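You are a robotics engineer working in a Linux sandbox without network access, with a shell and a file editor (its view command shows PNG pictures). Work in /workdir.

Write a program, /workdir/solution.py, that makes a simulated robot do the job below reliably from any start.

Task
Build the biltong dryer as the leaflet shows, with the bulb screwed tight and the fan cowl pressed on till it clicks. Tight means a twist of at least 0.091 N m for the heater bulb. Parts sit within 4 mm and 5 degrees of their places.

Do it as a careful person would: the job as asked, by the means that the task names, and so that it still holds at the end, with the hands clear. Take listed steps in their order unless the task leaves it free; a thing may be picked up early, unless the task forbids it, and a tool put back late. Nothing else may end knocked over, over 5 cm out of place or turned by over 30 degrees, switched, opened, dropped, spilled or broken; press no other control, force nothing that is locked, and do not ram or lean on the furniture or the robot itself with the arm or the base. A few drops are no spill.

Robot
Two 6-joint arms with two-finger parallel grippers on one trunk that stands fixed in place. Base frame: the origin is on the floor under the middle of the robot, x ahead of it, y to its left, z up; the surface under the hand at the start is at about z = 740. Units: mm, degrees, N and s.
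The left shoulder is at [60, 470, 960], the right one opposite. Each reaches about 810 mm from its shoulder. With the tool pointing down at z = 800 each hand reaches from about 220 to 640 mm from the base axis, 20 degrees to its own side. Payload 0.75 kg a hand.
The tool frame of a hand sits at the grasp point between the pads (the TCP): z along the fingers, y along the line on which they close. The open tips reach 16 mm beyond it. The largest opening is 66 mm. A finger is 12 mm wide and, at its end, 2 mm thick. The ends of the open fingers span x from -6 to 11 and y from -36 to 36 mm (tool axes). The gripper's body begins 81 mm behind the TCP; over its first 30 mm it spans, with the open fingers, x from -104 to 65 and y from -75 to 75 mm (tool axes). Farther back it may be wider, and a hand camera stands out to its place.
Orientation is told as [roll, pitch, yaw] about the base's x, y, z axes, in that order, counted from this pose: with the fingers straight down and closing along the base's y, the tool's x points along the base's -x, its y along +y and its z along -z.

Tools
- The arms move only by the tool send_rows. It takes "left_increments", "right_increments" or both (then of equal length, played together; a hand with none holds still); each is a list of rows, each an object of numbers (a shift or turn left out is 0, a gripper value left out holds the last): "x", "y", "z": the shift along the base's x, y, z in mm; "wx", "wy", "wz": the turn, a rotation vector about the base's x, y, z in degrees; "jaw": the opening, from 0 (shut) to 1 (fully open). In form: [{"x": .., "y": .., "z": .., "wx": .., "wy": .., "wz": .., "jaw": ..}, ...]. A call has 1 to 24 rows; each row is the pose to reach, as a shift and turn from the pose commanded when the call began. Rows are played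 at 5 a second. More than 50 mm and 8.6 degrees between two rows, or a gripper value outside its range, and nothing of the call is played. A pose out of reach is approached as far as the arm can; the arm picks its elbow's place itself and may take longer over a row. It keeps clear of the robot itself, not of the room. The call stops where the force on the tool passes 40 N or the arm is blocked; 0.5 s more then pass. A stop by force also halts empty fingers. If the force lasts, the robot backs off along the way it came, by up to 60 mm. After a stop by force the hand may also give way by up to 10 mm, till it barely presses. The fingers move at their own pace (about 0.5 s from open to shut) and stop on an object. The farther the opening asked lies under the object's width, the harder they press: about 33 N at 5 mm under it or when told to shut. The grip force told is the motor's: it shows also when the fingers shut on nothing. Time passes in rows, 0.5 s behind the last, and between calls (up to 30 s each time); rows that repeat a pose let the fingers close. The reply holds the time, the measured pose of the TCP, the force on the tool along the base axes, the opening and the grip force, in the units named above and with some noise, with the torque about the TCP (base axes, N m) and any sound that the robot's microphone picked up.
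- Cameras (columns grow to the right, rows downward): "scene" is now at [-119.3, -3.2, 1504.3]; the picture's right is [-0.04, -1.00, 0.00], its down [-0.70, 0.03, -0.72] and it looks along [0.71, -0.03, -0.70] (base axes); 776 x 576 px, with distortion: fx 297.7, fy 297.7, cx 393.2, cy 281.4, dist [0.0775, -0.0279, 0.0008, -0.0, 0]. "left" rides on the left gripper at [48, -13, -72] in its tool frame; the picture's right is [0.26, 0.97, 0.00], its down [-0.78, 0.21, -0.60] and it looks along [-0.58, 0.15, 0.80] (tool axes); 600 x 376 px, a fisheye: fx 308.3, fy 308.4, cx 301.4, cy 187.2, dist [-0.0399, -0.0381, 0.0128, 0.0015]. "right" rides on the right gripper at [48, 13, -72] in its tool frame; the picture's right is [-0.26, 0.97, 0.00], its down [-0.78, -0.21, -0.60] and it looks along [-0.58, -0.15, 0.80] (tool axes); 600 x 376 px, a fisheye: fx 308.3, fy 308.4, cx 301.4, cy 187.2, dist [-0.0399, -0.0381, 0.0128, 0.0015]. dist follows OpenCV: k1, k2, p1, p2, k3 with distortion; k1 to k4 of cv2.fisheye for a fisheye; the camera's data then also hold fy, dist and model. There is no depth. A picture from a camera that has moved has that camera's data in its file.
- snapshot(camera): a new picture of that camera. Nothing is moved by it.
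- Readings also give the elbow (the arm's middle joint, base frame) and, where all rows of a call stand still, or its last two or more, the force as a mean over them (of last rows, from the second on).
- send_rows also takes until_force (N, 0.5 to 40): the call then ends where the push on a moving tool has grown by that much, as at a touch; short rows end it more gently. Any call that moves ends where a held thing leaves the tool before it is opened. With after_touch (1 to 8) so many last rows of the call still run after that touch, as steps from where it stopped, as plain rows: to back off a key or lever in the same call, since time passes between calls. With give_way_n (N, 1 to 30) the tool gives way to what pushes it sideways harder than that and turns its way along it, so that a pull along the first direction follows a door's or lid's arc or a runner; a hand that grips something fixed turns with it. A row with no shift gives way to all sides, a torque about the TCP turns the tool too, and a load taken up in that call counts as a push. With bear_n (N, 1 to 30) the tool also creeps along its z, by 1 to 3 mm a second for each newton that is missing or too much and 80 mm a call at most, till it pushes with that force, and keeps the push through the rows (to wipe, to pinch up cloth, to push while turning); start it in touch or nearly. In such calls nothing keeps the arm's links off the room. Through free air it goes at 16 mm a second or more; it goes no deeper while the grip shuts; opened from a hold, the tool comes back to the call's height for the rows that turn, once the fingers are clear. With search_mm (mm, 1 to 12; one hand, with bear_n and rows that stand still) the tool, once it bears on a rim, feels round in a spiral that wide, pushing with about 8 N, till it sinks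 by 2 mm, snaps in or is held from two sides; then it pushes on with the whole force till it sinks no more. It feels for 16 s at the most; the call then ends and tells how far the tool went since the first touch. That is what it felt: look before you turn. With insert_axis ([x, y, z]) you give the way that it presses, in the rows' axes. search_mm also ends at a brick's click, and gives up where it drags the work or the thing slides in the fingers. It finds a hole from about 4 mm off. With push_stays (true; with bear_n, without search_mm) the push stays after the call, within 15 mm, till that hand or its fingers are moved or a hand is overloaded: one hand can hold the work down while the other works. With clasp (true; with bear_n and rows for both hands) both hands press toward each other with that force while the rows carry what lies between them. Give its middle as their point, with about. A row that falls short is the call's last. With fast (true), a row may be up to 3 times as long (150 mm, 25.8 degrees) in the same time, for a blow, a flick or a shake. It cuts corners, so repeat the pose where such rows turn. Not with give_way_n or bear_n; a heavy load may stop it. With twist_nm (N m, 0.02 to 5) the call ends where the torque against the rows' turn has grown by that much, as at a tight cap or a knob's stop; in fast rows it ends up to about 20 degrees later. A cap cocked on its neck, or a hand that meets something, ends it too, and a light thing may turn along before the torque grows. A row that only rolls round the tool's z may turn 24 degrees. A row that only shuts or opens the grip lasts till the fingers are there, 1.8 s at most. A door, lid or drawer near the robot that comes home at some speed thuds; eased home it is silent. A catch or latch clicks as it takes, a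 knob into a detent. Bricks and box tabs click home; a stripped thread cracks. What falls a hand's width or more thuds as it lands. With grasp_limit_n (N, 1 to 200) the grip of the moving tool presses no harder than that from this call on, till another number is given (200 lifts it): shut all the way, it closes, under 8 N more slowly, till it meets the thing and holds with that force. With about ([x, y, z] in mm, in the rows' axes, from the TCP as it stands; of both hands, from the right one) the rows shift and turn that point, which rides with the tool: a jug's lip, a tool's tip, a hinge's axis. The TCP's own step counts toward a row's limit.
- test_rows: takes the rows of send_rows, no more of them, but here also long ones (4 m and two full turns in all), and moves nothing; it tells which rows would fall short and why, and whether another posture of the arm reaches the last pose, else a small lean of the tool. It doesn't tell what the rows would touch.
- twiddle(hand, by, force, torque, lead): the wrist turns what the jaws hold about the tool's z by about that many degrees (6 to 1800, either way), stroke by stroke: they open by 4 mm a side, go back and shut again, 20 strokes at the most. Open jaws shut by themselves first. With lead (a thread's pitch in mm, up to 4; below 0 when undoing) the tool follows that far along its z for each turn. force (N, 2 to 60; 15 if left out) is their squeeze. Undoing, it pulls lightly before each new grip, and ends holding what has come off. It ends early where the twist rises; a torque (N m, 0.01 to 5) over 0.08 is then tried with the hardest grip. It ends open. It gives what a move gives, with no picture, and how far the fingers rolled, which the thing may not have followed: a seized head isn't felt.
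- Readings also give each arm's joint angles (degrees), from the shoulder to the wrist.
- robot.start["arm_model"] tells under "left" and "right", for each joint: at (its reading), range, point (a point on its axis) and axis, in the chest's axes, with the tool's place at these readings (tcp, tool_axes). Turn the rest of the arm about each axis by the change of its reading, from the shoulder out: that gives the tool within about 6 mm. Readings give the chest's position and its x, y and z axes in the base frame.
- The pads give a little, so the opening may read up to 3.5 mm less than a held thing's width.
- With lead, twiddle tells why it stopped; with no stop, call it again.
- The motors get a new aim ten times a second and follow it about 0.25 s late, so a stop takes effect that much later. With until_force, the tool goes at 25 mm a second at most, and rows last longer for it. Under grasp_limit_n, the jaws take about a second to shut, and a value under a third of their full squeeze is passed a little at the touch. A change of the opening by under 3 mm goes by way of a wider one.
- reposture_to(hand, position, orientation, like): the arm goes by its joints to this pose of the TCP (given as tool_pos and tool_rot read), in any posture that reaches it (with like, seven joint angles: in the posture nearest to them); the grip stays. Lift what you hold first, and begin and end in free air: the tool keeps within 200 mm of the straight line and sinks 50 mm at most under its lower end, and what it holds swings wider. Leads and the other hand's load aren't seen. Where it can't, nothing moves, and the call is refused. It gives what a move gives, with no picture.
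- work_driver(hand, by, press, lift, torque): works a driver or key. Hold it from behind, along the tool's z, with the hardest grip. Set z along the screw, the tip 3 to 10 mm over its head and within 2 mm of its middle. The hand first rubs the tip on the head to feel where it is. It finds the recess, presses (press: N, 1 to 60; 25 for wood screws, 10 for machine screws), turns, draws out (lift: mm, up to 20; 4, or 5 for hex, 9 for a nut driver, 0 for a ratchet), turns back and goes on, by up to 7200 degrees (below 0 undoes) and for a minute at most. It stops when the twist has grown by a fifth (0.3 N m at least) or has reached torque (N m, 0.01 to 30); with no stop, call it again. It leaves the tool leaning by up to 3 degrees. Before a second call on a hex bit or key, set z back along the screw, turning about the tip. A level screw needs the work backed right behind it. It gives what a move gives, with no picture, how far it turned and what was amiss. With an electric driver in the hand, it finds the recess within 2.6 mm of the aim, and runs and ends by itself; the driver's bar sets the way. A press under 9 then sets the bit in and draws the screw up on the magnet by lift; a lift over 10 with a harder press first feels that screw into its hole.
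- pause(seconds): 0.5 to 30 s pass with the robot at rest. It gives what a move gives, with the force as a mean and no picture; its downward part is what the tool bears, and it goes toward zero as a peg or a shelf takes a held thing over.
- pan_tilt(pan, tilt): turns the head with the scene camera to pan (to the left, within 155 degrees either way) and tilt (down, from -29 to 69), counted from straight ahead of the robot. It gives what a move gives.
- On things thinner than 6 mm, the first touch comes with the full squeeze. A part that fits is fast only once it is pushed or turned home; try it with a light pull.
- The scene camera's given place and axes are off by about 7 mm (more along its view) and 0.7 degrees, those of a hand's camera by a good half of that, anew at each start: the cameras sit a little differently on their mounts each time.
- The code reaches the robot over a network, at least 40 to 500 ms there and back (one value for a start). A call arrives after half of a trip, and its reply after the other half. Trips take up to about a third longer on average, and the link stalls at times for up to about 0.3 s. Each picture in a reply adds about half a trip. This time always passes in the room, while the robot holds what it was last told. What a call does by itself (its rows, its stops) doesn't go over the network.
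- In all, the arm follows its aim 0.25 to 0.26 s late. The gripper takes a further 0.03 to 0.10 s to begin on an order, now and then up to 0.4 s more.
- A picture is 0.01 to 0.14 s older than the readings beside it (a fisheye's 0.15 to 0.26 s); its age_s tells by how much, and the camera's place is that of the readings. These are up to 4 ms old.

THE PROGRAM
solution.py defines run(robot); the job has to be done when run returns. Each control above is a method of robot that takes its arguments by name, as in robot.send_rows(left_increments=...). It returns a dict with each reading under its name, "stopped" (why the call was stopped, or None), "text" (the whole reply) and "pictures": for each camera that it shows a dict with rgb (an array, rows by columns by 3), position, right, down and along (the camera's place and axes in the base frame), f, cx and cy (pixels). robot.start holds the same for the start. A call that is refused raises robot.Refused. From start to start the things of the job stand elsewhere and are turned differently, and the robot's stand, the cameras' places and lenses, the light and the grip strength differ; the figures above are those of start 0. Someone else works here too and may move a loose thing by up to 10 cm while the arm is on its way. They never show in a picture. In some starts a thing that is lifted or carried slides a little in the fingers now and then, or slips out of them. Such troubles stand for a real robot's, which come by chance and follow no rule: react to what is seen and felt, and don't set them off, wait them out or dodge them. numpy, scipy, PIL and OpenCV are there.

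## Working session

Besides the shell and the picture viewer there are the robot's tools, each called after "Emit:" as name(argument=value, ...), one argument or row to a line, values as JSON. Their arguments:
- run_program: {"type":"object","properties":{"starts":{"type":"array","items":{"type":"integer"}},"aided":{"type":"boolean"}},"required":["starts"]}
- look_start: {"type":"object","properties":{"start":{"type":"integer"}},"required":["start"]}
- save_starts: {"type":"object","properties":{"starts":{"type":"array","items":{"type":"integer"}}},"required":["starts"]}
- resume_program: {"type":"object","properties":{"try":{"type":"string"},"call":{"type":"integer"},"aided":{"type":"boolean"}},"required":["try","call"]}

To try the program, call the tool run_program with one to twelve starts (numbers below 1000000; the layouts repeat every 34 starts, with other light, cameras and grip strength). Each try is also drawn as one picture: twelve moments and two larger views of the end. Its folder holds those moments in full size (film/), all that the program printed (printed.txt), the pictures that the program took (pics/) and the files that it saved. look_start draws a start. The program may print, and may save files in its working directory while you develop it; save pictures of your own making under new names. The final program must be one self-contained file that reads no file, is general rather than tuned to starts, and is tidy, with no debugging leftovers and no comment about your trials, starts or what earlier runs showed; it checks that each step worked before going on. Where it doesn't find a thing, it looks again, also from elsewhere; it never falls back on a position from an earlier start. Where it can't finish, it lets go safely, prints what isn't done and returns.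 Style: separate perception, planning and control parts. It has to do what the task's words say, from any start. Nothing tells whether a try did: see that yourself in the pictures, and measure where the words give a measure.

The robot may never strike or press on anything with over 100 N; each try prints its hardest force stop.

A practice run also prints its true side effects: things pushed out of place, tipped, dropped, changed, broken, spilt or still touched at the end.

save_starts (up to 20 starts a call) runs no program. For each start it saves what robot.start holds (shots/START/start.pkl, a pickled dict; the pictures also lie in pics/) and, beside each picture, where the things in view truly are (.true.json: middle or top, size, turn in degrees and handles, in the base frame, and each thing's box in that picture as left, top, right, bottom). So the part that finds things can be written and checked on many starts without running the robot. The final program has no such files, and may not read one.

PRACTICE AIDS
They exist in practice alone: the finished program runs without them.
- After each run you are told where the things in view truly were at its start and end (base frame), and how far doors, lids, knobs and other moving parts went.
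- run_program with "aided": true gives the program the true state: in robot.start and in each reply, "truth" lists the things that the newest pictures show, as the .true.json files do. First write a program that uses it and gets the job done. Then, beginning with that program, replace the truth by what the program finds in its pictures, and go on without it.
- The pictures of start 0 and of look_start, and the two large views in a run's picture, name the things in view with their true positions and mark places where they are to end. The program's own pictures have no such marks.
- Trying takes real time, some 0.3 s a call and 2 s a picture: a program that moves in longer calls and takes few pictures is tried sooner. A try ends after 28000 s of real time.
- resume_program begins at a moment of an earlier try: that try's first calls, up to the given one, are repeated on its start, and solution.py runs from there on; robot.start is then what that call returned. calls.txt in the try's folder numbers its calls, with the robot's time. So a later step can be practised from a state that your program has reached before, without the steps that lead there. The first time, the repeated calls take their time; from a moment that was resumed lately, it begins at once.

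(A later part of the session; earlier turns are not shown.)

Emit:
run_program(
  starts=[232,204,230,215,207,225,223,213,211,216,214,209],
)

```text
start 232: the program ran to its end; ended at 1944 s after 872 calls; force stops 0; side effects: none; picture: runs/049_start232/film.png
truly, at the start (base frame, mm): dryer base middle [431.0, 53.0, 765.0], turned -2.0 degrees; corner post middle [526.0, -217.0, 845.0], turned -90.0 degrees; corner post middle [526.0, -277.0, 845.0], turned -90.0 degrees; corner post middle [526.0, -337.0, 845.0], turned -90.0 degrees; corner post middle [526.0, -397.0, 845.0], turned -90.0 degrees; notched pane middle [620.0, 270.0, 837.0], turned -114.0 degrees; mesh panel middle [546.0, 302.0, 837.0], turned -114.0 degrees; notched pane middle [656.0, 254.0, 837.0], turned -114.0 degrees; mesh panel middle [583.0, 286.0, 837.0], turned -114.0 degrees; hanging rod middle [322.0, -215.0, 749.0], turned -117.0 degrees; hanging rod middle [595.0, -74.0, 745.0], turned 160.0 degrees; hanging rod middle [618.0, -258.0, 745.0], turned -115.0 degrees; bulb shield middle [386.0, -439.0, 773.0], turned -151.0 degrees; drip dish middle [293.0, -164.0, 749.0], turned -91.0 degrees; drip dish middle [283.0, -300.0, 749.0], turned 82.0 degrees; dryer lid middle [350.0, 305.0, 754.0], turned -86.0 degrees
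truly, at the end (base frame, mm): dryer base middle [364.0, 100.0, 765.0], turned -4.0 degrees; corner post middle [271.0, 51.0, 843.0], turned -94.0 degrees; corner post middle [278.0, 161.0, 843.0], turned -94.0 degrees; corner post middle [450.0, 39.0, 843.0], turned -94.0 degrees; notched pane middle [361.0, 45.0, 855.0], turned 176.0 degrees; notched pane middle [367.0, 155.0, 855.0], turned 176.0 degrees; mesh panel middle [274.0, 106.0, 855.0], turned -94.0 degrees; bulb shield middle [364.0, 100.0, 805.0], turned -56.0 degrees; drip dish middle [310.0, 103.0, 777.0], turned 176.0 degrees; drip dish middle [417.0, 95.0, 777.0], turned -4.0 degrees; dryer lid middle [365.0, 99.0, 944.0], turned 176.0 degrees; dryer fan middle [364.0, 99.0, 959.0], turned -4.0 degrees; fan cowl middle [365.0, 99.0, 962.0], turned -94.0 degrees; rod rest middle [405.0, -253.0, 753.0], turned -90.0 degrees; post stand middle [526.0, -307.0, 757.0], turned -90.0 degrees
Trouble: the shield slipped out of the fingers
Trouble: the rod isn't where it was
The dryer is built.

start 204: the program ran to its end; ended at 2029 s after 944 calls; force stops 0; side effects: none; picture: runs/049_start204/film.png
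truly, at the start (base frame, mm): dryer base middle [495.0, 11.0, 765.0], turned -88.0 degrees; corner post middle [585.0, -200.0, 845.0], turned -90.0 degrees; corner post middle [585.0, -260.0, 845.0], turned -90.0 degrees; corner post middle [585.0, -320.0, 845.0], turned -90.0 degrees; corner post middle [585.0, -380.0, 845.0], turned -90.0 degrees; notched pane middle [649.0, 240.0, 837.0], turned -80.0 degrees; mesh panel middle [571.0, 226.0, 837.0], turned -80.0 degrees; notched pane middle [689.0, 247.0, 837.0], turned -80.0 degrees; mesh panel middle [610.0, 233.0, 837.0], turned -80.0 degrees; hanging rod middle [648.0, -123.0, 745.0], turned 85.0 degrees; hanging rod middle [524.0, -183.0, 745.0], turned 92.0 degrees; hanging rod middle [368.0, -274.0, 745.0], turned 105.0 degrees; bulb shield middle [416.0, -459.0, 773.0], turned -170.0 degrees; drip dish middle [335.0, -81.0, 749.0], turned -174.0 degrees; drip dish middle [331.0, -333.0, 749.0], turned -14.0 degrees; dryer lid middle [387.0, 274.0, 754.0], turned -95.0 degrees
truly, at the end (base frame, mm): dryer base middle [374.0, 65.0, 765.0], turned -2.0 degrees; corner post middle [462.0, 7.0, 843.0], turned -92.0 degrees; corner post middle [286.0, 123.0, 843.0], turned -92.0 degrees; corner post middle [283.0, 13.0, 843.0], turned -2.0 degrees; notched pane middle [372.0, 10.0, 855.0], turned -2.0 degrees; mesh panel middle [284.0, 68.0, 855.0], turned -92.0 degrees; notched pane middle [376.0, 120.0, 855.0], turned -2.0 degrees; bulb shield middle [375.0, 66.0, 805.0], turned -82.0 degrees; drip dish middle [320.0, 67.0, 777.0], turned 178.0 degrees; drip dish middle [429.0, 64.0, 777.0], turned -2.0 degrees; dryer lid middle [373.0, 66.0, 944.0], turned 179.0 degrees; dryer fan middle [374.0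, 66.0, 959.0], turned 178.0 degrees; fan cowl middle [373.0, 66.0, 962.0], turned -2.0 degrees; rod rest middle [452.0, -232.0, 753.0], turned -87.0 degrees
Trouble: the base doesn't follow the hand
Trouble: the base slipped out of the fingers
Trouble: the fingers missed the rod
The dryer is built.

start 230: the program ran to its end; ended at 2039 s after 890 calls; force stops 0; side effects: none; picture: runs/049_start230/film.png
truly, at the start (base frame, mm): dryer base middle [452.0, 48.0, 765.0], turned -87.0 degrees; corner post middle [516.0, -133.0, 845.0], turned -90.0 degrees; corner post middle [517.0, -193.0, 845.0], turned -90.0 degrees; corner post middle [517.0, -253.0, 845.0], turned -90.0 degrees; corner post middle [517.0, -313.0, 845.0], turned -90.0 degrees; notched pane middle [658.0, 303.0, 837.0], turned -128.0 degrees; mesh panel middle [595.0, 353.0, 837.0], turned -128.0 degrees; notched pane middle [690.0, 279.0, 837.0], turned -128.0 degrees; mesh panel middle [627.0, 328.0, 837.0], turned -128.0 degrees; hanging rod middle [581.0, -414.0, 745.0], turned 149.0 degrees; hanging rod middle [312.0, -227.0, 745.0], turned 75.0 degrees; hanging rod middle [438.0, -425.0, 745.0], turned -50.0 degrees; bulb shield middle [628.0, -284.0, 773.0], turned 82.0 degrees; drip dish middle [282.0, -26.0, 749.0], turned 174.0 degrees; drip dish middle [274.0, -498.0, 749.0], turned 123.0 degrees; dryer lid middle [329.0, 347.0, 754.0], turned -93.0 degrees
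truly, at the end (base frame, mm): dryer base middle [338.0, 91.0, 765.0], turned -89.0 degrees; corner post middle [395.0, 2.0, 843.0], turned -89.0 degrees; corner post middle [285.0, 0.0, 843.0], turned 1.0 degrees; corner post middle [281.0, 180.0, 843.0], turned -89.0 degrees; notched pane middle [283.0, 90.0, 855.0], turned 91.0 degrees; mesh panel middle [337.0, 181.0, 855.0], turned -179.0 degrees; mesh panel middle [340.0, 1.0, 855.0], turned -179.0 degrees; bulb shield middle [338.0, 91.0, 805.0], turned 100.0 degrees; drip dish middle [337.0, 144.0, 777.0], turned 91.0 degrees; drip dish middle [339.0, 36.0, 777.0], turned 92.0 degrees; dryer lid middle [338.0, 92.0, 944.0], turned -89.0 degrees; dryer fan middle [338.0, 91.0, 959.0], turned -90.0 degrees; fan cowl middle [338.0, 92.0, 962.0], turned -89.0 degrees; rod rest middle [393.0, -202.0, 753.0], turned -92.0 degrees; post stand middle [517.0, -223.0, 757.0], turned -90.0 degrees
The dryer is built.

start 215: the program ran to its end; ended at 2100 s after 949 calls; force stops 0; side effects: none; picture: runs/049_start215/film.png
truly, at the start (base frame, mm): dryer base middle [439.0, 161.0, 765.0], turned -91.0 degrees; corner post middle [529.0, -38.0, 845.0], turned -91.0 degrees; corner post middle [528.0, -98.0, 845.0], turned -91.0 degrees; corner post middle [527.0, -158.0, 845.0], turned -91.0 degrees; corner post middle [526.0, -218.0, 845.0], turned -91.0 degrees; notched pane middle [640.0, 386.0, 837.0], turned -77.0 degrees; mesh panel middle [562.0, 367.0, 837.0], turned -77.0 degrees; notched pane middle [679.0, 395.0, 837.0], turned -77.0 degrees; mesh panel middle [601.0, 376.0, 837.0], turned -77.0 degrees; hanging rod middle [591.0, 58.0, 745.0], turned -138.0 degrees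; hanging rod middle [335.0, -158.0, 745.0], turned 88.0 degrees; hanging rod middle [643.0, -195.0, 745.0], turned 84.0 degrees; bulb shield middle [303.0, -309.0, 773.0], turned -87.0 degrees; drip dish middle [277.0, 47.0, 749.0], turned -95.0 degrees; drip dish middle [254.0, -183.0, 749.0], turned 15.0 degrees; dryer lid middle [336.0, 438.0, 754.0], turned -85.0 degrees
truly, at the end (base frame, mm): dryer base middle [324.0, 153.0, 765.0], turned -73.0 degrees; corner post middle [403.0, 84.0, 843.0], turned -73.0 degrees; corner post middle [298.0, 51.0, 843.0], turned -73.0 degrees; corner post middle [244.0, 222.0, 843.0], turned -72.0 degrees; notched pane middle [272.0, 137.0, 855.0], turned -72.0 degrees; mesh panel middle [351.0, 67.0, 855.0], turned 18.0 degrees; bulb shield middle [324.0, 155.0, 805.0], turned -85.0 degrees; drip dish middle [308.0, 205.0, 777.0], turned 107.0 degrees; drip dish middle [341.0, 103.0, 777.0], turned -73.0 degrees; dryer lid middle [323.0, 152.0, 944.0], turned -73.0 degrees; dryer fan middle [322.0, 152.0, 958.0], turned -72.0 degrees; fan cowl middle [323.0, 152.0, 962.0], turned -162.0 degrees
Trouble: the dish isn't where it was
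The dryer is built.

start 207: the program ran to its end; ended at 2331 s after 1031 calls; force stops 0; side effects: none; picture: runs/049_start207/film.png
truly, at the start (base frame, mm): dryer base middle [526.0, 78.0, 765.0], turned 9.0 degrees; corner post middle [589.0, -113.0, 845.0], turned -92.0 degrees; corner post middle [587.0, -173.0, 845.0], turned -92.0 degrees; corner post middle [585.0, -233.0, 845.0], turned -92.0 degrees; corner post middle [583.0, -293.0, 845.0], turned -92.0 degrees; notched pane middle [643.0, 326.0, 837.0], turned -79.0 degrees; mesh panel middle [564.0, 310.0, 837.0], turned -79.0 degrees; notched pane middle [682.0, 334.0, 837.0], turned -79.0 degrees; mesh panel middle [603.0, 318.0, 837.0], turned -79.0 degrees; hanging rod middle [335.0, -188.0, 763.0], turned 119.0 degrees; hanging rod middle [669.0, -259.0, 745.0], turned -106.0 degrees; hanging rod middle [501.0, -147.0, 761.0], turned 89.0 degrees; bulb shield middle [563.0, -389.0, 773.0], turned -81.0 degrees; drip dish middle [368.0, -434.0, 749.0], turned -97.0 degrees; drip dish middle [314.0, -184.0, 749.0], turned 13.0 degrees; dryer lid middle [370.0, 335.0, 754.0], turned -85.0 degrees
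truly, at the end (base frame, mm): dryer base middle [395.0, 84.0, 765.0], turned 1.0 degrees; corner post middle [306.0, 28.0, 843.0], turned -89.0 degrees; corner post middle [305.0, 138.0, 843.0], turned -89.0 degrees; corner post middle [484.0, 140.0, 843.0], turned -180.0 degrees; notched pane middle [396.0, 29.0, 855.0], turned 1.0 degrees; mesh panel middle [305.0, 83.0, 855.0], turned -89.0 degrees; notched pane middle [395.0, 139.0, 855.0], turned 1.0 degrees; bulb shield middle [395.0, 85.0, 805.0], turned -51.0 degrees; drip dish middle [340.0, 83.0, 777.0], turned -179.0 degrees; drip dish middle [449.0, 86.0, 777.0], turned 1.0 degrees; dryer lid middle [396.0, 85.0, 943.0], turned -179.0 degrees; dryer fan middle [395.0, 84.0, 958.0], turned -179.0 degrees; fan cowl middle [396.0, 85.0, 962.0], turned -89.0 degrees; rod rest middle [464.0, -201.0, 753.0], turned -91.0 degrees
Trouble: the base doesn't get to where it is slid
Trouble: the right arm doesn't reach
The dryer is built.

start 225: the program ran to its end; ended at 2034 s after 851 calls; force stops 0; side effects: none; picture: runs/049_start225/film.png
truly, at the start (base frame, mm): dryer base middle [407.0, 203.0, 765.0], turned 180.0 degrees; corner post middle [528.0, -44.0, 845.0], turned -89.0 degrees; corner post middle [529.0, -104.0, 845.0], turned -89.0 degrees; corner post middle [530.0, -164.0, 845.0], turned -89.0 degrees; corner post middle [531.0, -224.0, 845.0], turned -89.0 degrees; notched pane middle [547.0, 447.0, 837.0], turned -60.0 degrees; mesh panel middle [478.0, 407.0, 837.0], turned -60.0 degrees; notched pane middle [581.0, 467.0, 837.0], turned -60.0 degrees; mesh panel middle [512.0, 427.0, 837.0], turned -60.0 degrees; hanging rod middle [588.0, 42.0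, 745.0], turned 160.0 degrees; hanging rod middle [381.0, -337.0, 745.0], turned 15.0 degrees; hanging rod middle [514.0, -318.0, 745.0], turned 139.0 degrees; bulb shield middle [637.0, -245.0, 773.0], turned 35.0 degrees; drip dish middle [442.0, 51.0, 749.0], turned -99.0 degrees; drip dish middle [293.0, 45.0, 749.0], turned 107.0 degrees; dryer lid middle [315.0, 418.0, 754.0], turned -92.0 degrees
truly, at the end (base frame, mm): dryer base middle [351.0, 106.0, 765.0], turned 179.0 degrees; corner post middle [440.0, 50.0, 843.0], turned -91.0 degrees; corner post middle [262.0, 162.0, 843.0], turned -91.0 degrees; corner post middle [442.0, 160.0, 843.0], turned -91.0 degrees; corner post middle [261.0, 52.0, 843.0], turned -1.0 degrees; notched pane middle [352.0, 161.0, 855.0], turned 179.0 degrees; mesh panel middle [261.0, 106.0, 855.0], turned -91.0 degrees; notched pane middle [351.0, 51.0, 855.0], turned -1.0 degrees; mesh panel middle [441.0, 105.0, 855.0], turned -91.0 degrees; bulb shield middle [351.0, 106.0, 805.0], turned 93.0 degrees; drip dish middle [298.0, 107.0, 777.0], turned -1.0 degrees; drip dish middle [406.0, 106.0, 777.0], turned 179.0 degrees; dryer lid middle [353.0, 105.0, 943.0], turned 179.0 degrees; dryer fan middle [352.0, 105.0, 958.0], turned -91.0 degrees; fan cowl middle [353.0, 105.0, 962.0], turned 0.0 degrees; panel stand middle [530.0, 437.0, 762.0], turned -60.0 degrees
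Trouble: the dish isn't where it was
The dryer is built.

start 223: the program ran to its end; ended at 1944 s after 972 calls; force stops 0; side effects: none; picture: runs/049_start223/film.png
truly, at the start (base frame, mm): dryer base middle [506.0, 179.0, 765.0], turned 93.0 degrees; corner post middle [573.0, -12.0, 845.0], turned -96.0 degrees; corner post middle [567.0, -72.0, 845.0], turned -96.0 degrees; corner post middle [560.0, -132.0, 845.0], turned -96.0 degrees; corner post middle [553.0, -191.0, 845.0], turned -96.0 degrees; notched pane middle [562.0, 413.0, 837.0], turned -113.0 degrees; mesh panel middle [489.0, 444.0, 837.0], turned -113.0 degrees; notched pane middle [599.0, 397.0, 837.0], turned -113.0 degrees; mesh panel middle [526.0, 429.0, 837.0], turned -113.0 degrees; hanging rod middle [238.0, -296.0, 745.0], turned 84.0 degrees; hanging rod middle [322.0, -79.0, 745.0], turned -96.0 degrees; hanging rod middle [294.0, 212.0, 745.0], turned 139.0 degrees; bulb shield middle [371.0, -254.0, 773.0], turned -37.0 degrees; drip dish middle [265.0, -138.0, 749.0], turned 177.0 degrees; drip dish middle [352.0, -365.0, 749.0], turned 38.0 degrees; dryer lid middle [341.0, 446.0, 754.0], turned -91.0 degrees
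truly, at the end (base frame, mm): dryer base middle [303.0, 148.0, 765.0], turned 101.0 degrees; corner post middle [375.0, 71.0, 843.0], turned -79.0 degrees; corner post middle [268.0, 49.0, 843.0], turned -78.0 degrees; corner post middle [232.0, 226.0, 843.0], turned -78.0 degrees; mesh panel middle [286.0, 237.0, 855.0], turned -169.0 degrees; notched pane middle [250.0, 138.0, 855.0], turned -79.0 degrees; mesh panel middle [322.0, 60.0, 855.0], turned -169.0 degrees; bulb shield middle [304.0, 149.0, 805.0], turned -25.0 degrees; drip dish middle [293.0, 202.0, 777.0], turned 102.0 degrees; drip dish middle [314.0, 94.0, 777.0], turned 102.0 degrees; dryer lid middle [306.0, 149.0, 944.0], turned -79.0 degrees; dryer fan middle [306.0, 150.0, 959.0], turned -78.0 degrees; fan cowl middle [306.0, 149.0, 962.0], turned 11.0 degrees; panel stand middle [555.0, 416.0, 762.0], turned -113.0 degrees
The dryer is built.

start 213: the program ran to its end; ended at 2230 s after 910 calls; force stops 0; side effects: none; picture: runs/049_start213/film.png
truly, at the start (base frame, mm): dryer base middle [588.0, 163.0, 765.0], turned -98.0 degrees; corner post middle [647.0, -118.0, 845.0], turned -82.0 degrees; corner post middle [655.0, -178.0, 845.0], turned -82.0 degrees; corner post middle [664.0, -237.0, 845.0], turned -82.0 degrees; corner post middle [672.0, -297.0, 845.0], turned -82.0 degrees; notched pane middle [588.0, 433.0, 837.0], turned -96.0 degrees; mesh panel middle [508.0, 441.0, 837.0], turned -96.0 degrees; notched pane middle [627.0, 429.0, 837.0], turned -96.0 degrees; mesh panel middle [548.0, 437.0, 837.0], turned -96.0 degrees; hanging rod middle [335.0, -74.0, 745.0], turned -159.0 degrees; hanging rod middle [497.0, -78.0, 762.0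], turned -72.0 degrees; hanging rod middle [442.0, -387.0, 745.0], turned -156.0 degrees; bulb shield middle [317.0, -22.0, 773.0], turned 16.0 degrees; drip dish middle [404.0, 129.0, 749.0], turned 4.0 degrees; drip dish middle [324.0, -150.0, 749.0], turned -14.0 degrees; dryer lid middle [359.0, 358.0, 754.0], turned -89.0 degrees
truly, at the end (base frame, mm): dryer base middle [361.0, 111.0, 765.0], turned -88.0 degrees; corner post middle [418.0, 22.0, 843.0], turned -88.0 degrees; corner post middle [303.0, 199.0, 843.0], turned 2.0 degrees; corner post middle [309.0, 19.0, 843.0], turned -88.0 degrees; mesh panel middle [364.0, 21.0, 855.0], turned -178.0 degrees; notched pane middle [306.0, 108.0, 855.0], turned -88.0 degrees; mesh panel middle [358.0, 201.0, 855.0], turned -178.0 degrees; bulb shield middle [361.0, 112.0, 805.0], turned 2.0 degrees; drip dish middle [359.0, 164.0, 777.0], turned -88.0 degrees; drip dish middle [362.0, 56.0, 777.0], turned -88.0 degrees; dryer lid middle [361.0, 111.0, 944.0], turned -89.0 degrees; dryer fan middle [361.0, 111.0, 959.0], turned 92.0 degrees; fan cowl middle [361.0, 111.0, 962.0], turned -89.0 degrees; panel stand middle [575.0, 434.0, 762.0], turned -96.0 degrees
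Trouble: the post didn't stay where it was put
Trouble: the mesh panel slipped out of the fingers
The dryer is built.

start 211: the program ran to its end; ended at 1976 s after 906 calls; force stops 0; side effects: none; picture: runs/049_start211/film.png
truly, at the start (base frame, mm): dryer base middle [470.0, 150.0, 765.0], turned -90.0 degrees; corner post middle [618.0, -44.0, 845.0], turned -79.0 degrees; corner post middle [629.0, -103.0, 845.0], turned -79.0 degrees; corner post middle [640.0, -162.0, 845.0], turned -79.0 degrees; corner post middle [652.0, -221.0, 845.0], turned -79.0 degrees; notched pane middle [562.0, 480.0, 837.0], turned -89.0 degrees; mesh panel middle [482.0, 479.0, 837.0], turned -89.0 degrees; notched pane middle [602.0, 480.0, 837.0], turned -89.0 degrees; mesh panel middle [522.0, 479.0, 837.0], turned -89.0 degrees; hanging rod middle [649.0, 76.0, 745.0], turned -32.0 degrees; hanging rod middle [381.0, -79.0, 752.0], turned 155.0 degrees; hanging rod middle [364.0, -345.0, 745.0], turned -148.0 degrees; bulb shield middle [556.0, -353.0, 773.0], turned -28.0 degrees; drip dish middle [319.0, 24.0, 749.0], turned -63.0 degrees; drip dish middle [319.0, -209.0, 749.0], turned -47.0 degrees; dryer lid middle [350.0, 428.0, 754.0], turned -88.0 degrees
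truly, at the end (base frame, mm): dryer base middle [362.0, 126.0, 765.0], turned -73.0 degrees; corner post middle [284.0, 196.0, 843.0], turned 17.0 degrees; corner post middle [441.0, 56.0, 843.0], turned -73.0 degrees; corner post middle [336.0, 24.0, 843.0], turned -73.0 degrees; mesh panel middle [389.0, 40.0, 855.0], turned -163.0 degrees; notched pane middle [310.0, 111.0, 855.0], turned -73.0 degrees; bulb shield middle [363.0, 127.0, 805.0], turned -11.0 degrees; drip dish middle [347.0, 178.0, 777.0], turned -73.0 degrees; drip dish middle [378.0, 73.0, 777.0], turned 107.0 degrees; dryer lid middle [362.0, 125.0, 944.0], turned -73.0 degrees; dryer fan middle [361.0, 126.0, 959.0], turned -72.0 degrees; fan cowl middle [362.0, 125.0, 962.0], turned 17.0 degrees; panel stand middle [545.0, 480.0, 762.0], turned -89.0 degrees
Trouble: the base doesn't get to where it is slid
Trouble: the rod isn't where it was
The dryer is built.

start 216: the program ran to its end; ended at 2151 s after 960 calls; force stops 0; side effects: none; picture: runs/049_start216/film.png
truly, at the start (base frame, mm): dryer base middle [484.0, -27.0, 765.0], turned -93.0 degrees; corner post middle [575.0, -238.0, 845.0], turned -92.0 degrees; corner post middle [572.0, -298.0, 845.0], turned -92.0 degrees; corner post middle [570.0, -358.0, 845.0], turned -92.0 degrees; corner post middle [568.0, -418.0, 845.0], turned -92.0 degrees; notched pane middle [622.0, 230.0, 837.0], turned -64.0 degrees; mesh panel middle [550.0, 194.0, 837.0], turned -64.0 degrees; notched pane middle [658.0, 247.0, 837.0], turned -64.0 degrees; mesh panel middle [586.0, 212.0, 837.0], turned -64.0 degrees; hanging rod middle [608.0, -80.0, 745.0], turned 77.0 degrees; hanging rod middle [691.0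, -145.0, 745.0], turned -67.0 degrees; hanging rod middle [339.0, -141.0, 745.0], turned 100.0 degrees; bulb shield middle [486.0, -500.0, 773.0], turned -172.0 degrees; drip dish middle [323.0, -39.0, 749.0], turned -128.0 degrees; drip dish middle [337.0, -322.0, 749.0], turned 6.0 degrees; dryer lid middle [363.0, 247.0, 754.0], turned -90.0 degrees
truly, at the end (base frame, mm): dryer base middle [359.0, 96.0, 765.0], turned -94.0 degrees; corner post middle [408.0, 2.0, 843.0], turned -94.0 degrees; corner post middle [298.0, 10.0, 843.0], turned -4.0 degrees; corner post middle [311.0, 189.0, 843.0], turned -94.0 degrees; notched pane middle [304.0, 100.0, 855.0], turned -94.0 degrees; mesh panel middle [366.0, 185.0, 855.0], turned -5.0 degrees; mesh panel middle [353.0, 6.0, 855.0], turned -4.0 degrees; bulb shield middle [360.0, 97.0, 805.0], turned -66.0 degrees; drip dish middle [363.0, 150.0, 777.0], turned 86.0 degrees; drip dish middle [355.0, 41.0, 777.0], turned 86.0 degrees; dryer lid middle [358.0, 96.0, 943.0], turned -94.0 degrees; dryer fan middle [357.0, 95.0, 958.0], turned -4.0 degrees; fan cowl middle [358.0, 96.0, 962.0], turned -4.0 degrees; rod rest middle [455.0, -253.0, 753.0], turned -90.0 degrees; post stand middle [571.0, -328.0, 757.0], turned -92.0 degrees
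Trouble: the fingers missed the rod
The dryer is built.

start 214: the program ran to its end; ended at 1948 s after 826 calls; force stops 0; side effects: none; picture: runs/049_start214/film.png
truly, at the start (base frame, mm): dryer base middle [526.0, 104.0, 765.0], turned -3.0 degrees; corner post middle [644.0, -91.0, 845.0], turned -85.0 degrees; corner post middle [650.0, -151.0, 845.0], turned -85.0 degrees; corner post middle [655.0, -210.0, 845.0], turned -85.0 degrees; corner post middle [660.0, -270.0, 845.0], turned -85.0 degrees; notched pane middle [644.0, 372.0, 837.0], turned -65.0 degrees; mesh panel middle [572.0, 338.0, 837.0], turned -65.0 degrees; notched pane middle [680.0, 389.0, 837.0], turned -65.0 degrees; mesh panel middle [608.0, 355.0, 837.0], turned -65.0 degrees; hanging rod middle [316.0, -111.0, 761.0], turned 112.0 degrees; hanging rod middle [376.0, -448.0, 745.0], turned 127.0 degrees; hanging rod middle [399.0, -276.0, 745.0], turned 85.0 degrees; bulb shield middle [470.0, -459.0, 773.0], turned -165.0 degrees; drip dish middle [331.0, -137.0, 749.0], turned -1.0 degrees; drip dish middle [331.0, -286.0, 749.0], turned 16.0 degrees; dryer lid middle [356.0, 333.0, 754.0], turned -84.0 degrees
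truly, at the end (base frame, mm): dryer base middle [411.0, 73.0, 765.0], turned -3.0 degrees; corner post middle [503.0, 123.0, 843.0], turned -3.0 degrees; corner post middle [498.0, 14.0, 843.0], turned -93.0 degrees; corner post middle [319.0, 22.0, 843.0], turned -93.0 degrees; corner post middle [324.0, 132.0, 843.0], turned -3.0 degrees; notched pane middle [415.0, 128.0, 855.0], turned -3.0 degrees; mesh panel middle [501.0, 69.0, 855.0], turned -93.0 degrees; notched pane middle [409.0, 18.0, 855.0], turned -3.0 degrees; mesh panel middle [321.0, 77.0, 855.0], turned -93.0 degrees; bulb shield middle [413.0, 73.0, 805.0], turned -138.0 degrees; drip dish middle [465.0, 71.0, 777.0], turned -3.0 degrees; drip dish middle [357.0, 75.0, 777.0], turned -2.0 degrees; dryer lid middle [412.0, 72.0, 944.0], turned 178.0 degrees; dryer fan middle [411.0, 71.0, 959.0], turned -3.0 degrees; fan cowl middle [412.0, 72.0, 962.0], turned -93.0 degrees; rod rest middle [487.0, -219.0, 753.0], turned -106.0 degrees
The dryer is built.

start 209: the program ran to its end; ended at 1835 s after 772 calls; force stops 1, the hardest at 40 N; side effects: bd fan is still touched; picture: runs/049_start209/film.png
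truly, at the start (base frame, mm): dryer base middle [654.0, 195.0, 765.0], turned 175.0 degrees; corner post middle [551.0, -85.0, 845.0], turned -78.0 degrees; corner post middle [564.0, -143.0, 845.0], turned -78.0 degrees; corner post middle [576.0, -202.0, 845.0], turned -78.0 degrees; corner post middle [589.0, -261.0, 845.0], turned -78.0 degrees; notched pane middle [565.0, 411.0, 837.0], turned -66.0 degrees; mesh panel middle [492.0, 379.0, 837.0], turned -66.0 degrees; notched pane middle [601.0, 427.0, 837.0], turned -66.0 degrees; mesh panel middle [528.0, 395.0, 837.0], turned -66.0 degrees; hanging rod middle [404.0, 133.0, 745.0], turned 148.0 degrees; hanging rod middle [422.0, 22.0, 745.0], turned -133.0 degrees; hanging rod middle [239.0, -384.0, 745.0], turned 99.0 degrees; bulb shield middle [386.0, -298.0, 773.0], turned 4.0 degrees; drip dish middle [526.0, 5.0, 749.0], turned 71.0 degrees; drip dish middle [491.0, -364.0, 749.0], turned 15.0 degrees; dryer lid middle [326.0, 400.0, 754.0], turned -98.0 degrees
truly, at the end (base frame, mm): dryer base middle [378.0, 145.0, 765.0], turned -172.0 degrees; corner post middle [460.0, 212.0, 843.0], turned -82.0 degrees; corner post middle [475.0, 103.0, 843.0], turned -83.0 degrees; corner post middle [282.0, 188.0, 843.0], turned -82.0 degrees; corner post middle [296.0, 79.0, 843.0], turned 8.0 degrees; notched pane middle [371.0, 200.0, 855.0], turned -172.0 degrees; mesh panel middle [289.0, 133.0, 855.0], turned -83.0 degrees; mesh panel middle [467.0, 157.0, 855.0], turned -82.0 degrees; hanging rod middle [377.0, 146.0, 931.0], turned 98.0 degrees; drip dish middle [324.0, 138.0, 777.0], turned 8.0 degrees; dryer lid middle [378.0, 145.0, 943.0], turned -172.0 degrees; dryer fan middle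 [379.0, 146.0, 1002.0], turned -172.0 degrees; fan cowl middle [315.0, -1.0, 755.0], turned -22.0 degrees; panel stand middle [546.0, 403.0, 762.0], turned -66.0 degrees; rod rest middle [405.0, -152.0, 753.0], turned -90.0 degrees
Trouble: the rod isn't where it was
Trouble: the right arm was stopped on its way
EXC IndexError('index -1 is out of bounds for axis 0 with size 0')
```

```bash
cd /workdir; n=$(grep -n "TAKE fan" runs/049_start209/log.txt | tail -1 | cut -d: -f1); tail -n +$n runs/049_start209/log.txt | cut -c1-210 | head -100
```

```text
TAKE fan [ 591.4 -354.3  750.1] yaw 3.7 lean 0.3 [] right tilt 52 roll 0
#745 send l 20 cpu0.8 t1772.1 [368.8, 329.2, 1054.1] F [11.4, -7.1, 3.3] gap 65.9   
#746 send l 19 cpu0.0 t1776.6 [306.4, 437.6, 1075.2] F [-1.8, 0.6, -4.3] gap 65.9   
#747 send r 16 cpu0.1 t1780.6 [532.2, -176.1, 897.2] F [-21.0, -6.7, -0.4] gap 65.6   
#748 send r 15 cpu0.0 t1784.4 [587.4, -392.5, 785.5] F [-6.4, 1.5, -0.5] gap 65.6   
#749 snapshot cpu0.0 {'camera': 'right'}
  refine fan:0.56(150) (0.3 2 2 -0.1 0 -0.4)
#750 send r 2 cpu0.0 t1786.1 [587.6, -392.6, 785.7] F [-6.1, 1.4, -0.3] gap 52.4   
#751 send r 12 cpu0.0 t1789.2 [585.1, -358.4, 762.5] F [-9.7, 1.0, 0.6] gap 52.4   
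  settled [-0.4  0.4 -0.7 -0.1 -0.  -0.1]
#752 send r 2 cpu0.0 t1790.6 [585.3, -358.2, 762.8] F [7.4, -1.4, 0.5] gap 39.0   
#753 send r 10 cpu0.0 t1793.3 [584.8, -358.1, 790.8] F [3.3, -1.0, -4.3] gap 38.9   
#754 send r 13 cpu0.1 t1796.8 [474.7, -42.4, 1023.2] F [-1.1, -1.1, -9.0] gap 38.9   
#755 send r 13 cpu0.0 t1800.1 [376.3, 143.0, 996.9] F [15.4, 21.3, 3.9] gap 38.9   
#756 send l 13 cpu0.7 t1804.1 [430.9, 333.9, 1072.4] F [-12.5, 4.2, -8.2] gap 65.9   
#757 send l 13 cpu0.0 t1807.5 [487.2, 250.9, 1029.5] F [-3.6, 1.1, -3.0] gap 65.9   
#758 snapshot cpu0.0 {'camera': 'left'}
#759 snapshot cpu0.0 {'camera': 'right'}
  find_in_hand fan:0.26(150) (2 0.4 -2 -0.3 -0.4 0.7)
  find_in_hand fan:0.57(150) (3.7 0.3 -1.6 -0.7 -4 1.3)
  find_in_hand fan:0.57(150) (0.7 0.3 -4 -0.7 -4.4 1.2)
  find_in_hand fan:0.23(149) (-0.4 0.8 -4.3 -0.3 -1.5 0.4)
  find_in_hand fan:0.39(141) (-0.9 0.7 0.2 -0.4 9.4 0.7)
  relate fan:0.60(150)/0.78(129) lid:0.59(136)/0.79(132) (1.7 -0.3 0.8 0 -0.1 0) (0.2 -0.2 0.2 -0.4 -1 0.5)
  SIGHT [ 0.3 -1.4 21.   4.9  2.1 -0.5]
#760 send r 10 cpu0.3 t1811.1 [376.6, 144.7, 998.0] F [-5.4, -5.4, -3.1] gap 38.9   
  settled [0.2 0.1 0.1 0.1 0.1 0. ]
#761 snapshot cpu0.0 {'camera': 'left'}
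#762 snapshot cpu0.0 {'camera': 'right'}
  find_in_hand fan:0.62(150) (-0.1 0 -0.2 -0.4 1 0.3)
  find_in_hand fan:0.55(150) (-2.8 0.5 -2.4 -0.3 -0.7 0.3)
  find_in_hand fan:0.25(150) (-3.3 1.1 -1.2 -0.2 1.5 0.6)
  find_in_hand fan:0.35(109) (0.3 -0.1 1.7 -0.2 1.8 0.3)
  find_in_hand fan:0.32(108) (-2 0.2 -1.9 -0.1 0.6 0.5)
  relate fan:0.66(150)/0.52(133) lid:0.67(117)/0.80(135) (1.6 -0.6 0.5 0 0 0) (-0.1 -0.1 -0.1 -0.3 0.9 0.3)
  SIGHT [-3.7  2.7 25.1  9.  10.4  0. ]
#763 send r 12 cpu0.3 t1814.3 [376.6, 144.5, 987.4] F [-13.0, -15.7, -5.5] gap 38.9  stopped in row 8 (right hand): the force on the tool passed its limit at 40 N ; CM 
TROUBLE the right arm was stopped on its way
#764 repo l 0 cpu0.0 t1815.3 [487.0, 250.7, 1030.6] F [-0.3, -0.3, -1.4] gap 65.9   
#765 send l 13 cpu0.0 t1818.7 [394.2, 372.2, 1083.9] F [13.5, -3.9, 6.7] gap 65.9   
#766 send l 13 cpu0.0 t1822.0 [306.5, 437.9, 1076.5] F [3.3, 1.0, 1.2] gap 65.9   
#767 repo r 0 cpu0.0 t1823.0 [376.4, 144.6, 988.3] F [13.9, 18.3, 4.5] gap 38.9   
#768 send r 13 cpu0.0 t1826.4 [375.6, 146.4, 1014.0] F [-8.5, -10.6, -3.7] gap 38.9   
#769 send l 13 cpu0.7 t1830.4 [425.4, 332.2, 1077.0] F [-13.3, 3.8, -7.6] gap 65.9   
#770 send l 13 cpu0.0 t1833.7 [479.2, 248.9, 1038.6] F [10.3, -4.7, 4.1] gap 65.9   
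#771 snapshot cpu0.0 {'camera': 'left'}
#772 snapshot cpu0.0 {'camera': 'right'}
Traceback (most recent call last):
  File "solution.py", line 2819, in run
    try: f(robot)
         ~^^^^^^^
  File "solution.py", line 2830, in run
    _run(Spy(robot)); log('DONE')
    ~~~~^^^^^^^^^^^^
  File "solution.py", line 2690, in run
    builder.build()
    ~~~~~~~~~~~~~^^
  File "solution.py", line 2668, in build
    self.go_on()
    ~~~~~~~~~~^^
  File "solution.py", line 2639, in go_on
    self.add_all(kind)
    ~~~~~~~~~~~~^^^^^^
  File "solution.py", line 2632, in add_all
    self.add(parts[i], places[j])
    ~~~~~~~~^^^^^^^^^^^^^^^^^^^^^
  File "solution.py", line 2782, in g
    r=f(self,*a,**k)
  File "solution.py", line 2550, in add
    self.deliver(arm, place)
    ~~~~~~~~~~~~^^^^^^^^^^^^
  File "solution.py", line 2482, in deliver
    self.insert(arm, place)
    ~~~~~~~~~~~^^^^^^^^^^^^
  File "solution.py", line 2782, in g
    r=f(self,*a,**k)
  File "solution.py", line 2473, in insert
    if self.attempt(arm, place, sides):
       ~~~~~~~~~~~~^^^^^^^^^^^^^^^^^^^
  File "solution.py", line 2450, in attempt
    goal, _ = self.sight(arm, place)
              ~~~~~~~~~~^^^^^^^^^^^^
  File "solution.py", line 2782, in g
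    r=f(self,*a,**k)
  File "solution.py", line 2387, in sight
    pictures = self.look_from_both(arm, landmarks)
  File "solution.py", line 2374, in look_from_both
    blind = sum(len(Outline(pictures[0], thing, shop.things).points) for thing in landmarks) < 25
            ~~~^^^^^^^^^^^^^^^^^^^^^^^^^^^^^^^^^^^^^^^^^^^^^^^^^^^^^^^^^^^^^^^^^^^^^^^^^^^^^
  File "solution.py", line 2374, in <genexpr>
    blind = sum(len(Outline(pictures[0], thing, shop.things).points) for thing in landmarks) < 25
                    ~~~~~~~^^^^^^^^^^^^^^^^^^^^^^^^^^^^^^^^^
  File "solution.py", line 577, in __init__
    spacing = np.clip(ends[-1] / 150, 1.5, 6.0)
                      ~~~~^^^^
IndexError: index -1 is out of bounds for axis 0 with size 0
```

```bash
cd /workdir; for d in runs/049_start*; do echo -n "$(basename $d) "; grep -E "TAKE (notched|mesh|panel rack)" $d/log.txt | sed -E 's/.*TAKE (n|m|p)[^\[]*.*(left|right) tilt (-?[0-9]+) roll (-?[0-9]+).*/\1:\3,\4/' | tr '\n' ' '; grep -A0 -E "LETGO|CHECK rod" $d/log.txt | grep -B1 "CHECK rod" | grep LETGO | sed -E 's/.*\[ (.*) \]/\1/' | tr '\n' ' '; grep BULBZ $d/log.txt | tail -1 | sed -E 's/.*(BULBZ [0-9.]+).*/\1/' | tr '\n' ' '; grep TROUBLE $d/log.txt | sed 's/TROUBLE //' | sort | uniq -c | tr -s ' ' | tr '\n' ';'; echo; done
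```

```text
049_start204 m:22,0 m:38,-7 n:38,7 p:22,0 n:32,14 -0.8 -1.1 0.4 BULBZ 31.8  1 the base doesn't follow the hand; 1 the base slipped out of the fingers; 1 the fingers missed the rod;
049_start207 m:22,0 m:45,-6 n:38,-6 p:15,0 n:26,13 -0.1 0.4 0.7 BULBZ 32.0  1 the base doesn't get to where it is slid; 1 the post doesn't go in; 5 the right arm doesn't reach;
049_start209 m:0,0 m:22,0 n:7,0 n:22,0 0.2 0.2 0.5 BULBZ 31.0  1 the left arm was stopped on its way; 2 the right arm was stopped on its way; 1 the rod isn't where it was;
049_start211 m:0,0 m:45,0 n:14,0 n:7,7 -0.5 -0.6 -0.1 BULBZ 31.0  1 the base doesn't get to where it is slid; 1 the rod isn't where it was;
049_start213 m:0,0 m:37,0 m:37,0 n:23,-7 n:7,-7 -0.6 -0.6 -0.1 BULBZ 31.3  1 the mesh panel slipped out of the fingers; 1 the post didn't stay where it was put;
049_start214 m:22,0 m:52,0 n:23,7 n:38,7 0.3 -0.3 -0.2 BULBZ 30.9 
049_start215 m:22,0 m:29,0 n:30,-7 n:39,-14 -0.1 -0.9 -0.6 BULBZ 31.3  1 the dish isn't where it was;
049_start216 m:22,0 m:37,0 n:30,-7 n:37,0 -0.9 -0.5 -0.6 BULBZ 31.4  1 the fingers missed the rod;
049_start223 m:0,0 m:29,0 n:0,0 n:10,6 -1.1 -0.9 -0.5 BULBZ 31.1 
049_start225 m:0,0 m:29,0 n:7,0 n:29,0 -0.6 0.0 0.9 BULBZ 32.1  1 the dish isn't where it was;
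049_start230 m:22,0 m:38,7 n:26,-14 p:15,0 n:30,-21 -0.7 -0.6 -1.0 BULBZ 31.5  6 the right hand has no place to look from;
049_start232 m:7,7 m:38,-7 n:32,14 p:22,0 n:22,-20 -0.2 -0.3 0.4 BULBZ 31.7  1 the rod isn't where it was; 1 the shield slipped out of the fingers;
```

```bash
cd /workdir; sed -n '/^class Outline/,/^class Freedom/p' src/3_vision.py | head -75; grep -B2 "TROUBLE.*stopped on" runs/049_start209/log.txt | cut -c1-230; grep -B3 -A1 "TROUBLE the right arm doesn't reach\|TROUBLE the post" runs/049_start207/log.txt | cut -c1-150 | head -60
```

```text
class Outline:
    """Points on those edges of a thing that a picture should show, and where it does show them."""

    def __init__(self, picture, thing, scene):
        self.picture, self.thing = picture, thing
        eye = apply(inv(thing.pose), picture.eye)[0]
        pieces = [(solid, solid.outline(eye)) for solid in thing.kind.solids if solid.colour != UNSEEN]
        edges = np.vstack([found for _, found in pieces])
        source = np.concatenate([np.full(len(found), i) for i, (_, found) in enumerate(pieces)])
        lengths = norm(unit(edges[:, 0] - eye) - unit(edges[:, 1] - eye), axis=1) * picture.focal[0]
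        ends = np.cumsum(lengths)
        spacing = np.clip(ends[-1] / 150, 1.5, 6.0)
        along = np.arange(spacing / 2, ends[-1], spacing)
        edge = np.searchsorted(ends, along)
        span = edges[edge, 0] - edges[edge, 1]
        self.points = edges[edge, 1] + span * ((ends[edge] - along) / lengths[edge])[:, None]
        self.colours = np.array([solid.colour for solid, _ in pieces])[source[edge]]
        inward = np.array([solid.corners.mean(0) for solid, _ in pieces])[source[edge]] - self.points
        pixels = self.pixels()
        self.normals = unit(self.pixels(0.1 * unit(span)) - pixels)[:, ::-1] * [1, -1]
        self.normals *= np.sign(np.sum(self.normals * (self.pixels(0.01 * inward) - pixels), 1))[:, None]
        shown = picture.contains(pixels) & self._stands_out(pixels, scene, norm(self.points - eye, axis=1))
        self.points, self.colours, self.normals = self.points[shown], self.colours[shown], self.normals[shown]
        self.seen_at, self.seen = pixels[shown], np.zeros(shown.sum(), bool)

    def pixels(self, offset=0.0):
        return self.picture.project(apply(self.thing.pose, self.points + offset))

    def _stands_out(self, pixels, scene, distance):
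        """Whether each point is unhidden, and has another colour beside it."""
        things = [self.thing] + [other for other in scene + self.picture.screens if other is not self.thing]
        rays = self.picture.rays(np.vstack([pixels + step * self.normals for step in (0.6, -2.5, 3.0)]))
        depth, colour, owner = (found.reshape(3, -1) for found in first_hits(things, self.picture.eye, rays))
        screened = np.any((owner > 0) & (depth < distance - 20), 0)
        return (owner[0] == 0) & (colour[0] == self.colours) & (colour[1] != self.colours) & ~screened

    def match(self, reach):
        """Looks up to reach pixels either way for the step into each edge's own colour."""
        if not len(self.points):
            return
        steps = np.arange(-reach - 2, reach + 2.01, 0.5)
        pixels = self.pixels()
        rgb = self.picture.sample(pixels[:, None] + self.normals[:, None] * steps[:, None])
        total = np.cumsum(likeness(self.colours[:, None], rgb), 1)
        total = np.c_[np.zeros(len(total)), total]
        rise = (total[:, 9:] - total[:, 5:-4] - total[:, 4:-5] + total[:, :-9]) / 4
        contrast = norm(rgb[:, 6:-2] - rgb[:, 2:-6], axis=2)
        rise = np.where(self.colours[:, None] == METAL, contrast / (contrast + 50), rise)
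        best = np.argmax(rise * (1 - 0.3 * (steps[4:-4] / reach) ** 2), 1)
        self.seen = rise[np.arange(len(best)), best] > 0.2
        self._sharpen(pixels + self.normals * steps[4:-4][best, None])

    def _sharpen(self, pixels):
        """Finds each edge to a fraction of a pixel, in a mix of the channels that shading changes least."""
        steps = np.arange(-3, 3.01, 0.5)
        rgb = self.picture.sample(pixels[:, None] + self.normals[:, None] * steps[:, None])
        rgb = 160 * (rgb / 160) ** 1.5
        sides = np.stack([rgb[:, -4:-1].mean(1), rgb[:, 1:4].mean(1)], 2)
        clutter = 15.0 ** 2 * np.eye(3) + 0.12 ** 2 * sides @ sides.transpose(0, 2, 1)
        value = (rgb @ np.linalg.solve(clutter, sides[..., :1] - sides[..., 1:]))[..., 0]
        slope = value[:, 4:] - value[:, :-4] + value[:, 3:-1] - value[:, 1:-3]
        peak, row = 1 + np.argmax(slope[:, 1:-1], 1), np.arange(len(slope))
        before, at, after = slope[row, peak - 1], slope[row, peak], slope[row, peak + 1]
        bend = np.minimum(before - 2 * at + after, -1e-9)
        offset = steps[2:-2][peak] + np.clip(0.25 * (before - after) / bend, -0.5, 0.5)
        self.seen_at = pixels + self.normals * offset[:, None]
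        self.seen &= self.picture.contains(self.seen_at)

    def misses(self, offset=0.0):
        """How far inside the edge that was seen each point lies, in pixels."""
        return np.sum((self.pixels(offset) - self.seen_at) * self.normals, 1)

    def slopes(self, misses):
        """How the misses change with a twist of the thing about the base's origin."""
        local = np.stack([(self.misses(0.01 * axis) - misses) / 0.01 for axis in np.eye(3)], 1)
#108 send l 2 cpu0.0 t307.6 [360.3, 128.1, 787.2] F [-0.2, -2.6, -1.1] gap 51.9   
#109 send l 12 cpu0.0 t309.6 [338.2, 120.7, 811.6] F [4.9, -8.6, -9.4] gap 51.9   ["left hand out of reach, approached as far as the arm can: row 6 (row 6: the arm would meet the robot's body; short by 5.0 mm and 0.0 degrees)"]
TROUBLE the left arm was stopped on its way
--
#653 send r 2 cpu0.0 t1579.9 [241.1, -433.1, 779.9] F [2.7, 0.0, -3.9] gap 23.9   
#654 send r 13 cpu0.0 t1582.2 [237.1, -414.8, 756.4] F [5.0, -3.7, 6.6] gap 23.9   ["right hand out of reach, approached as far as the arm can: row 8 (row 8: the arm would meet the robot's body; short by 4.0 mm and 0.0 degrees)"]
TROUBLE the right arm was stopped on its way
--
  SIGHT [-3.7  2.7 25.1  9.  10.4  0. ]
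#763 send r 12 cpu0.3 t1814.3 [376.6, 144.5, 987.4] F [-13.0, -15.7, -5.5] gap 38.9  stopped in row 8 (right hand): the force on the tool passed its limit at 40 N ; CM 
TROUBLE the right arm was stopped on its way
  find_in_hand post:0.27(63) (0.7 0.5 5.3 0.1 -1.4 0)
  relate post:0.39(106)/0.80(165)/0.91(243) base:0.00(0)/0.88(79)/0.90(86) (1.1 -0.7 -0.4 0 0 0) (-2.9 -0.7 1.4 0.3 -2 -0.6)
  SIGHT [ -0.2   0.4  23.9  13.3 -12.7   0.3]
TROUBLE the right arm doesn't reach
#420 send r 9 cpu0.5 t956.7 [445.5, 95.0, 942.5] F [-2.3, -3.9, -3.3] gap 19.4   
--
  find_in_hand post:0.29(71) (0.2 0.2 5.6 0.2 -2.8 0.1)
  relate post:0.42(107)/0.93(242)/0.82(164) base:0.00(0)/0.91(85)/0.93(80) (1.2 -0.7 0.5 0 0 0) (-3.2 -0.6 0.8 0 -1.6 -0.2)
  SIGHT [ -0.2   0.3  23.8  12.8 -12.5   0.3]
TROUBLE the right arm doesn't reach
#441 send r 9 cpu0.4 t998.0 [447.3, 97.5, 950.1] F [-0.2, 0.1, -3.7] gap 19.4   
--
  find_in_hand post:0.32(73) (-0.6 0.2 6.6 0.2 -2.9 -0.1)
  relate post:0.43(113)/0.82(164)/0.88(242) base:0.00(0)/0.92(80)/0.91(85) (1.1 -0.6 0.1 0 0 -0.1) (-3 -0.7 1.5 -0.1 -1.6 -0.2)
  SIGHT [ -0.3   0.3  23.8  13.1 -12.5   0.4]
TROUBLE the right arm doesn't reach
#464 send r 9 cpu0.5 t1041.8 [447.5, 97.3, 950.3] F [-0.7, -1.9, -2.6] gap 19.4   
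TROUBLE the post doesn't go in
#465 send l 14 cpu0.0 t1045.4 [406.0, 364.1, 1056.8] F [16.1, -4.7, 3.6] gap 65.4   
#466 send l 13 cpu0.0 t1048.7 [291.3, 433.0, 1076.6] F [2.1, 1.4, 0.2] gap 65.4   
TROUBLE the right arm doesn't reach
TROUBLE the right arm doesn't reach
#467 repo l 0 cpu0.0 t1049.7 [291.3, 432.9, 1076.6] F [2.9, -1.2, 0.5] gap 65.4   
```

```bash
cd /workdir; ls runs/049_start209/pics | tail -4; python - <<'EOF'
import glob,cv2,numpy as np
fs=sorted(glob.glob('/workdir/runs/049_start209/pics/*.png')+glob.glob('/workdir/runs/049_start209/pics/*.jpg'))[-2:]
cv2.imwrite('/workdir/view/a.png',np.hstack([cv2.imread(f) for f in fs]))
EOF
```

```text
835_left.json
835_left.png
836_right.json
836_right.png
```

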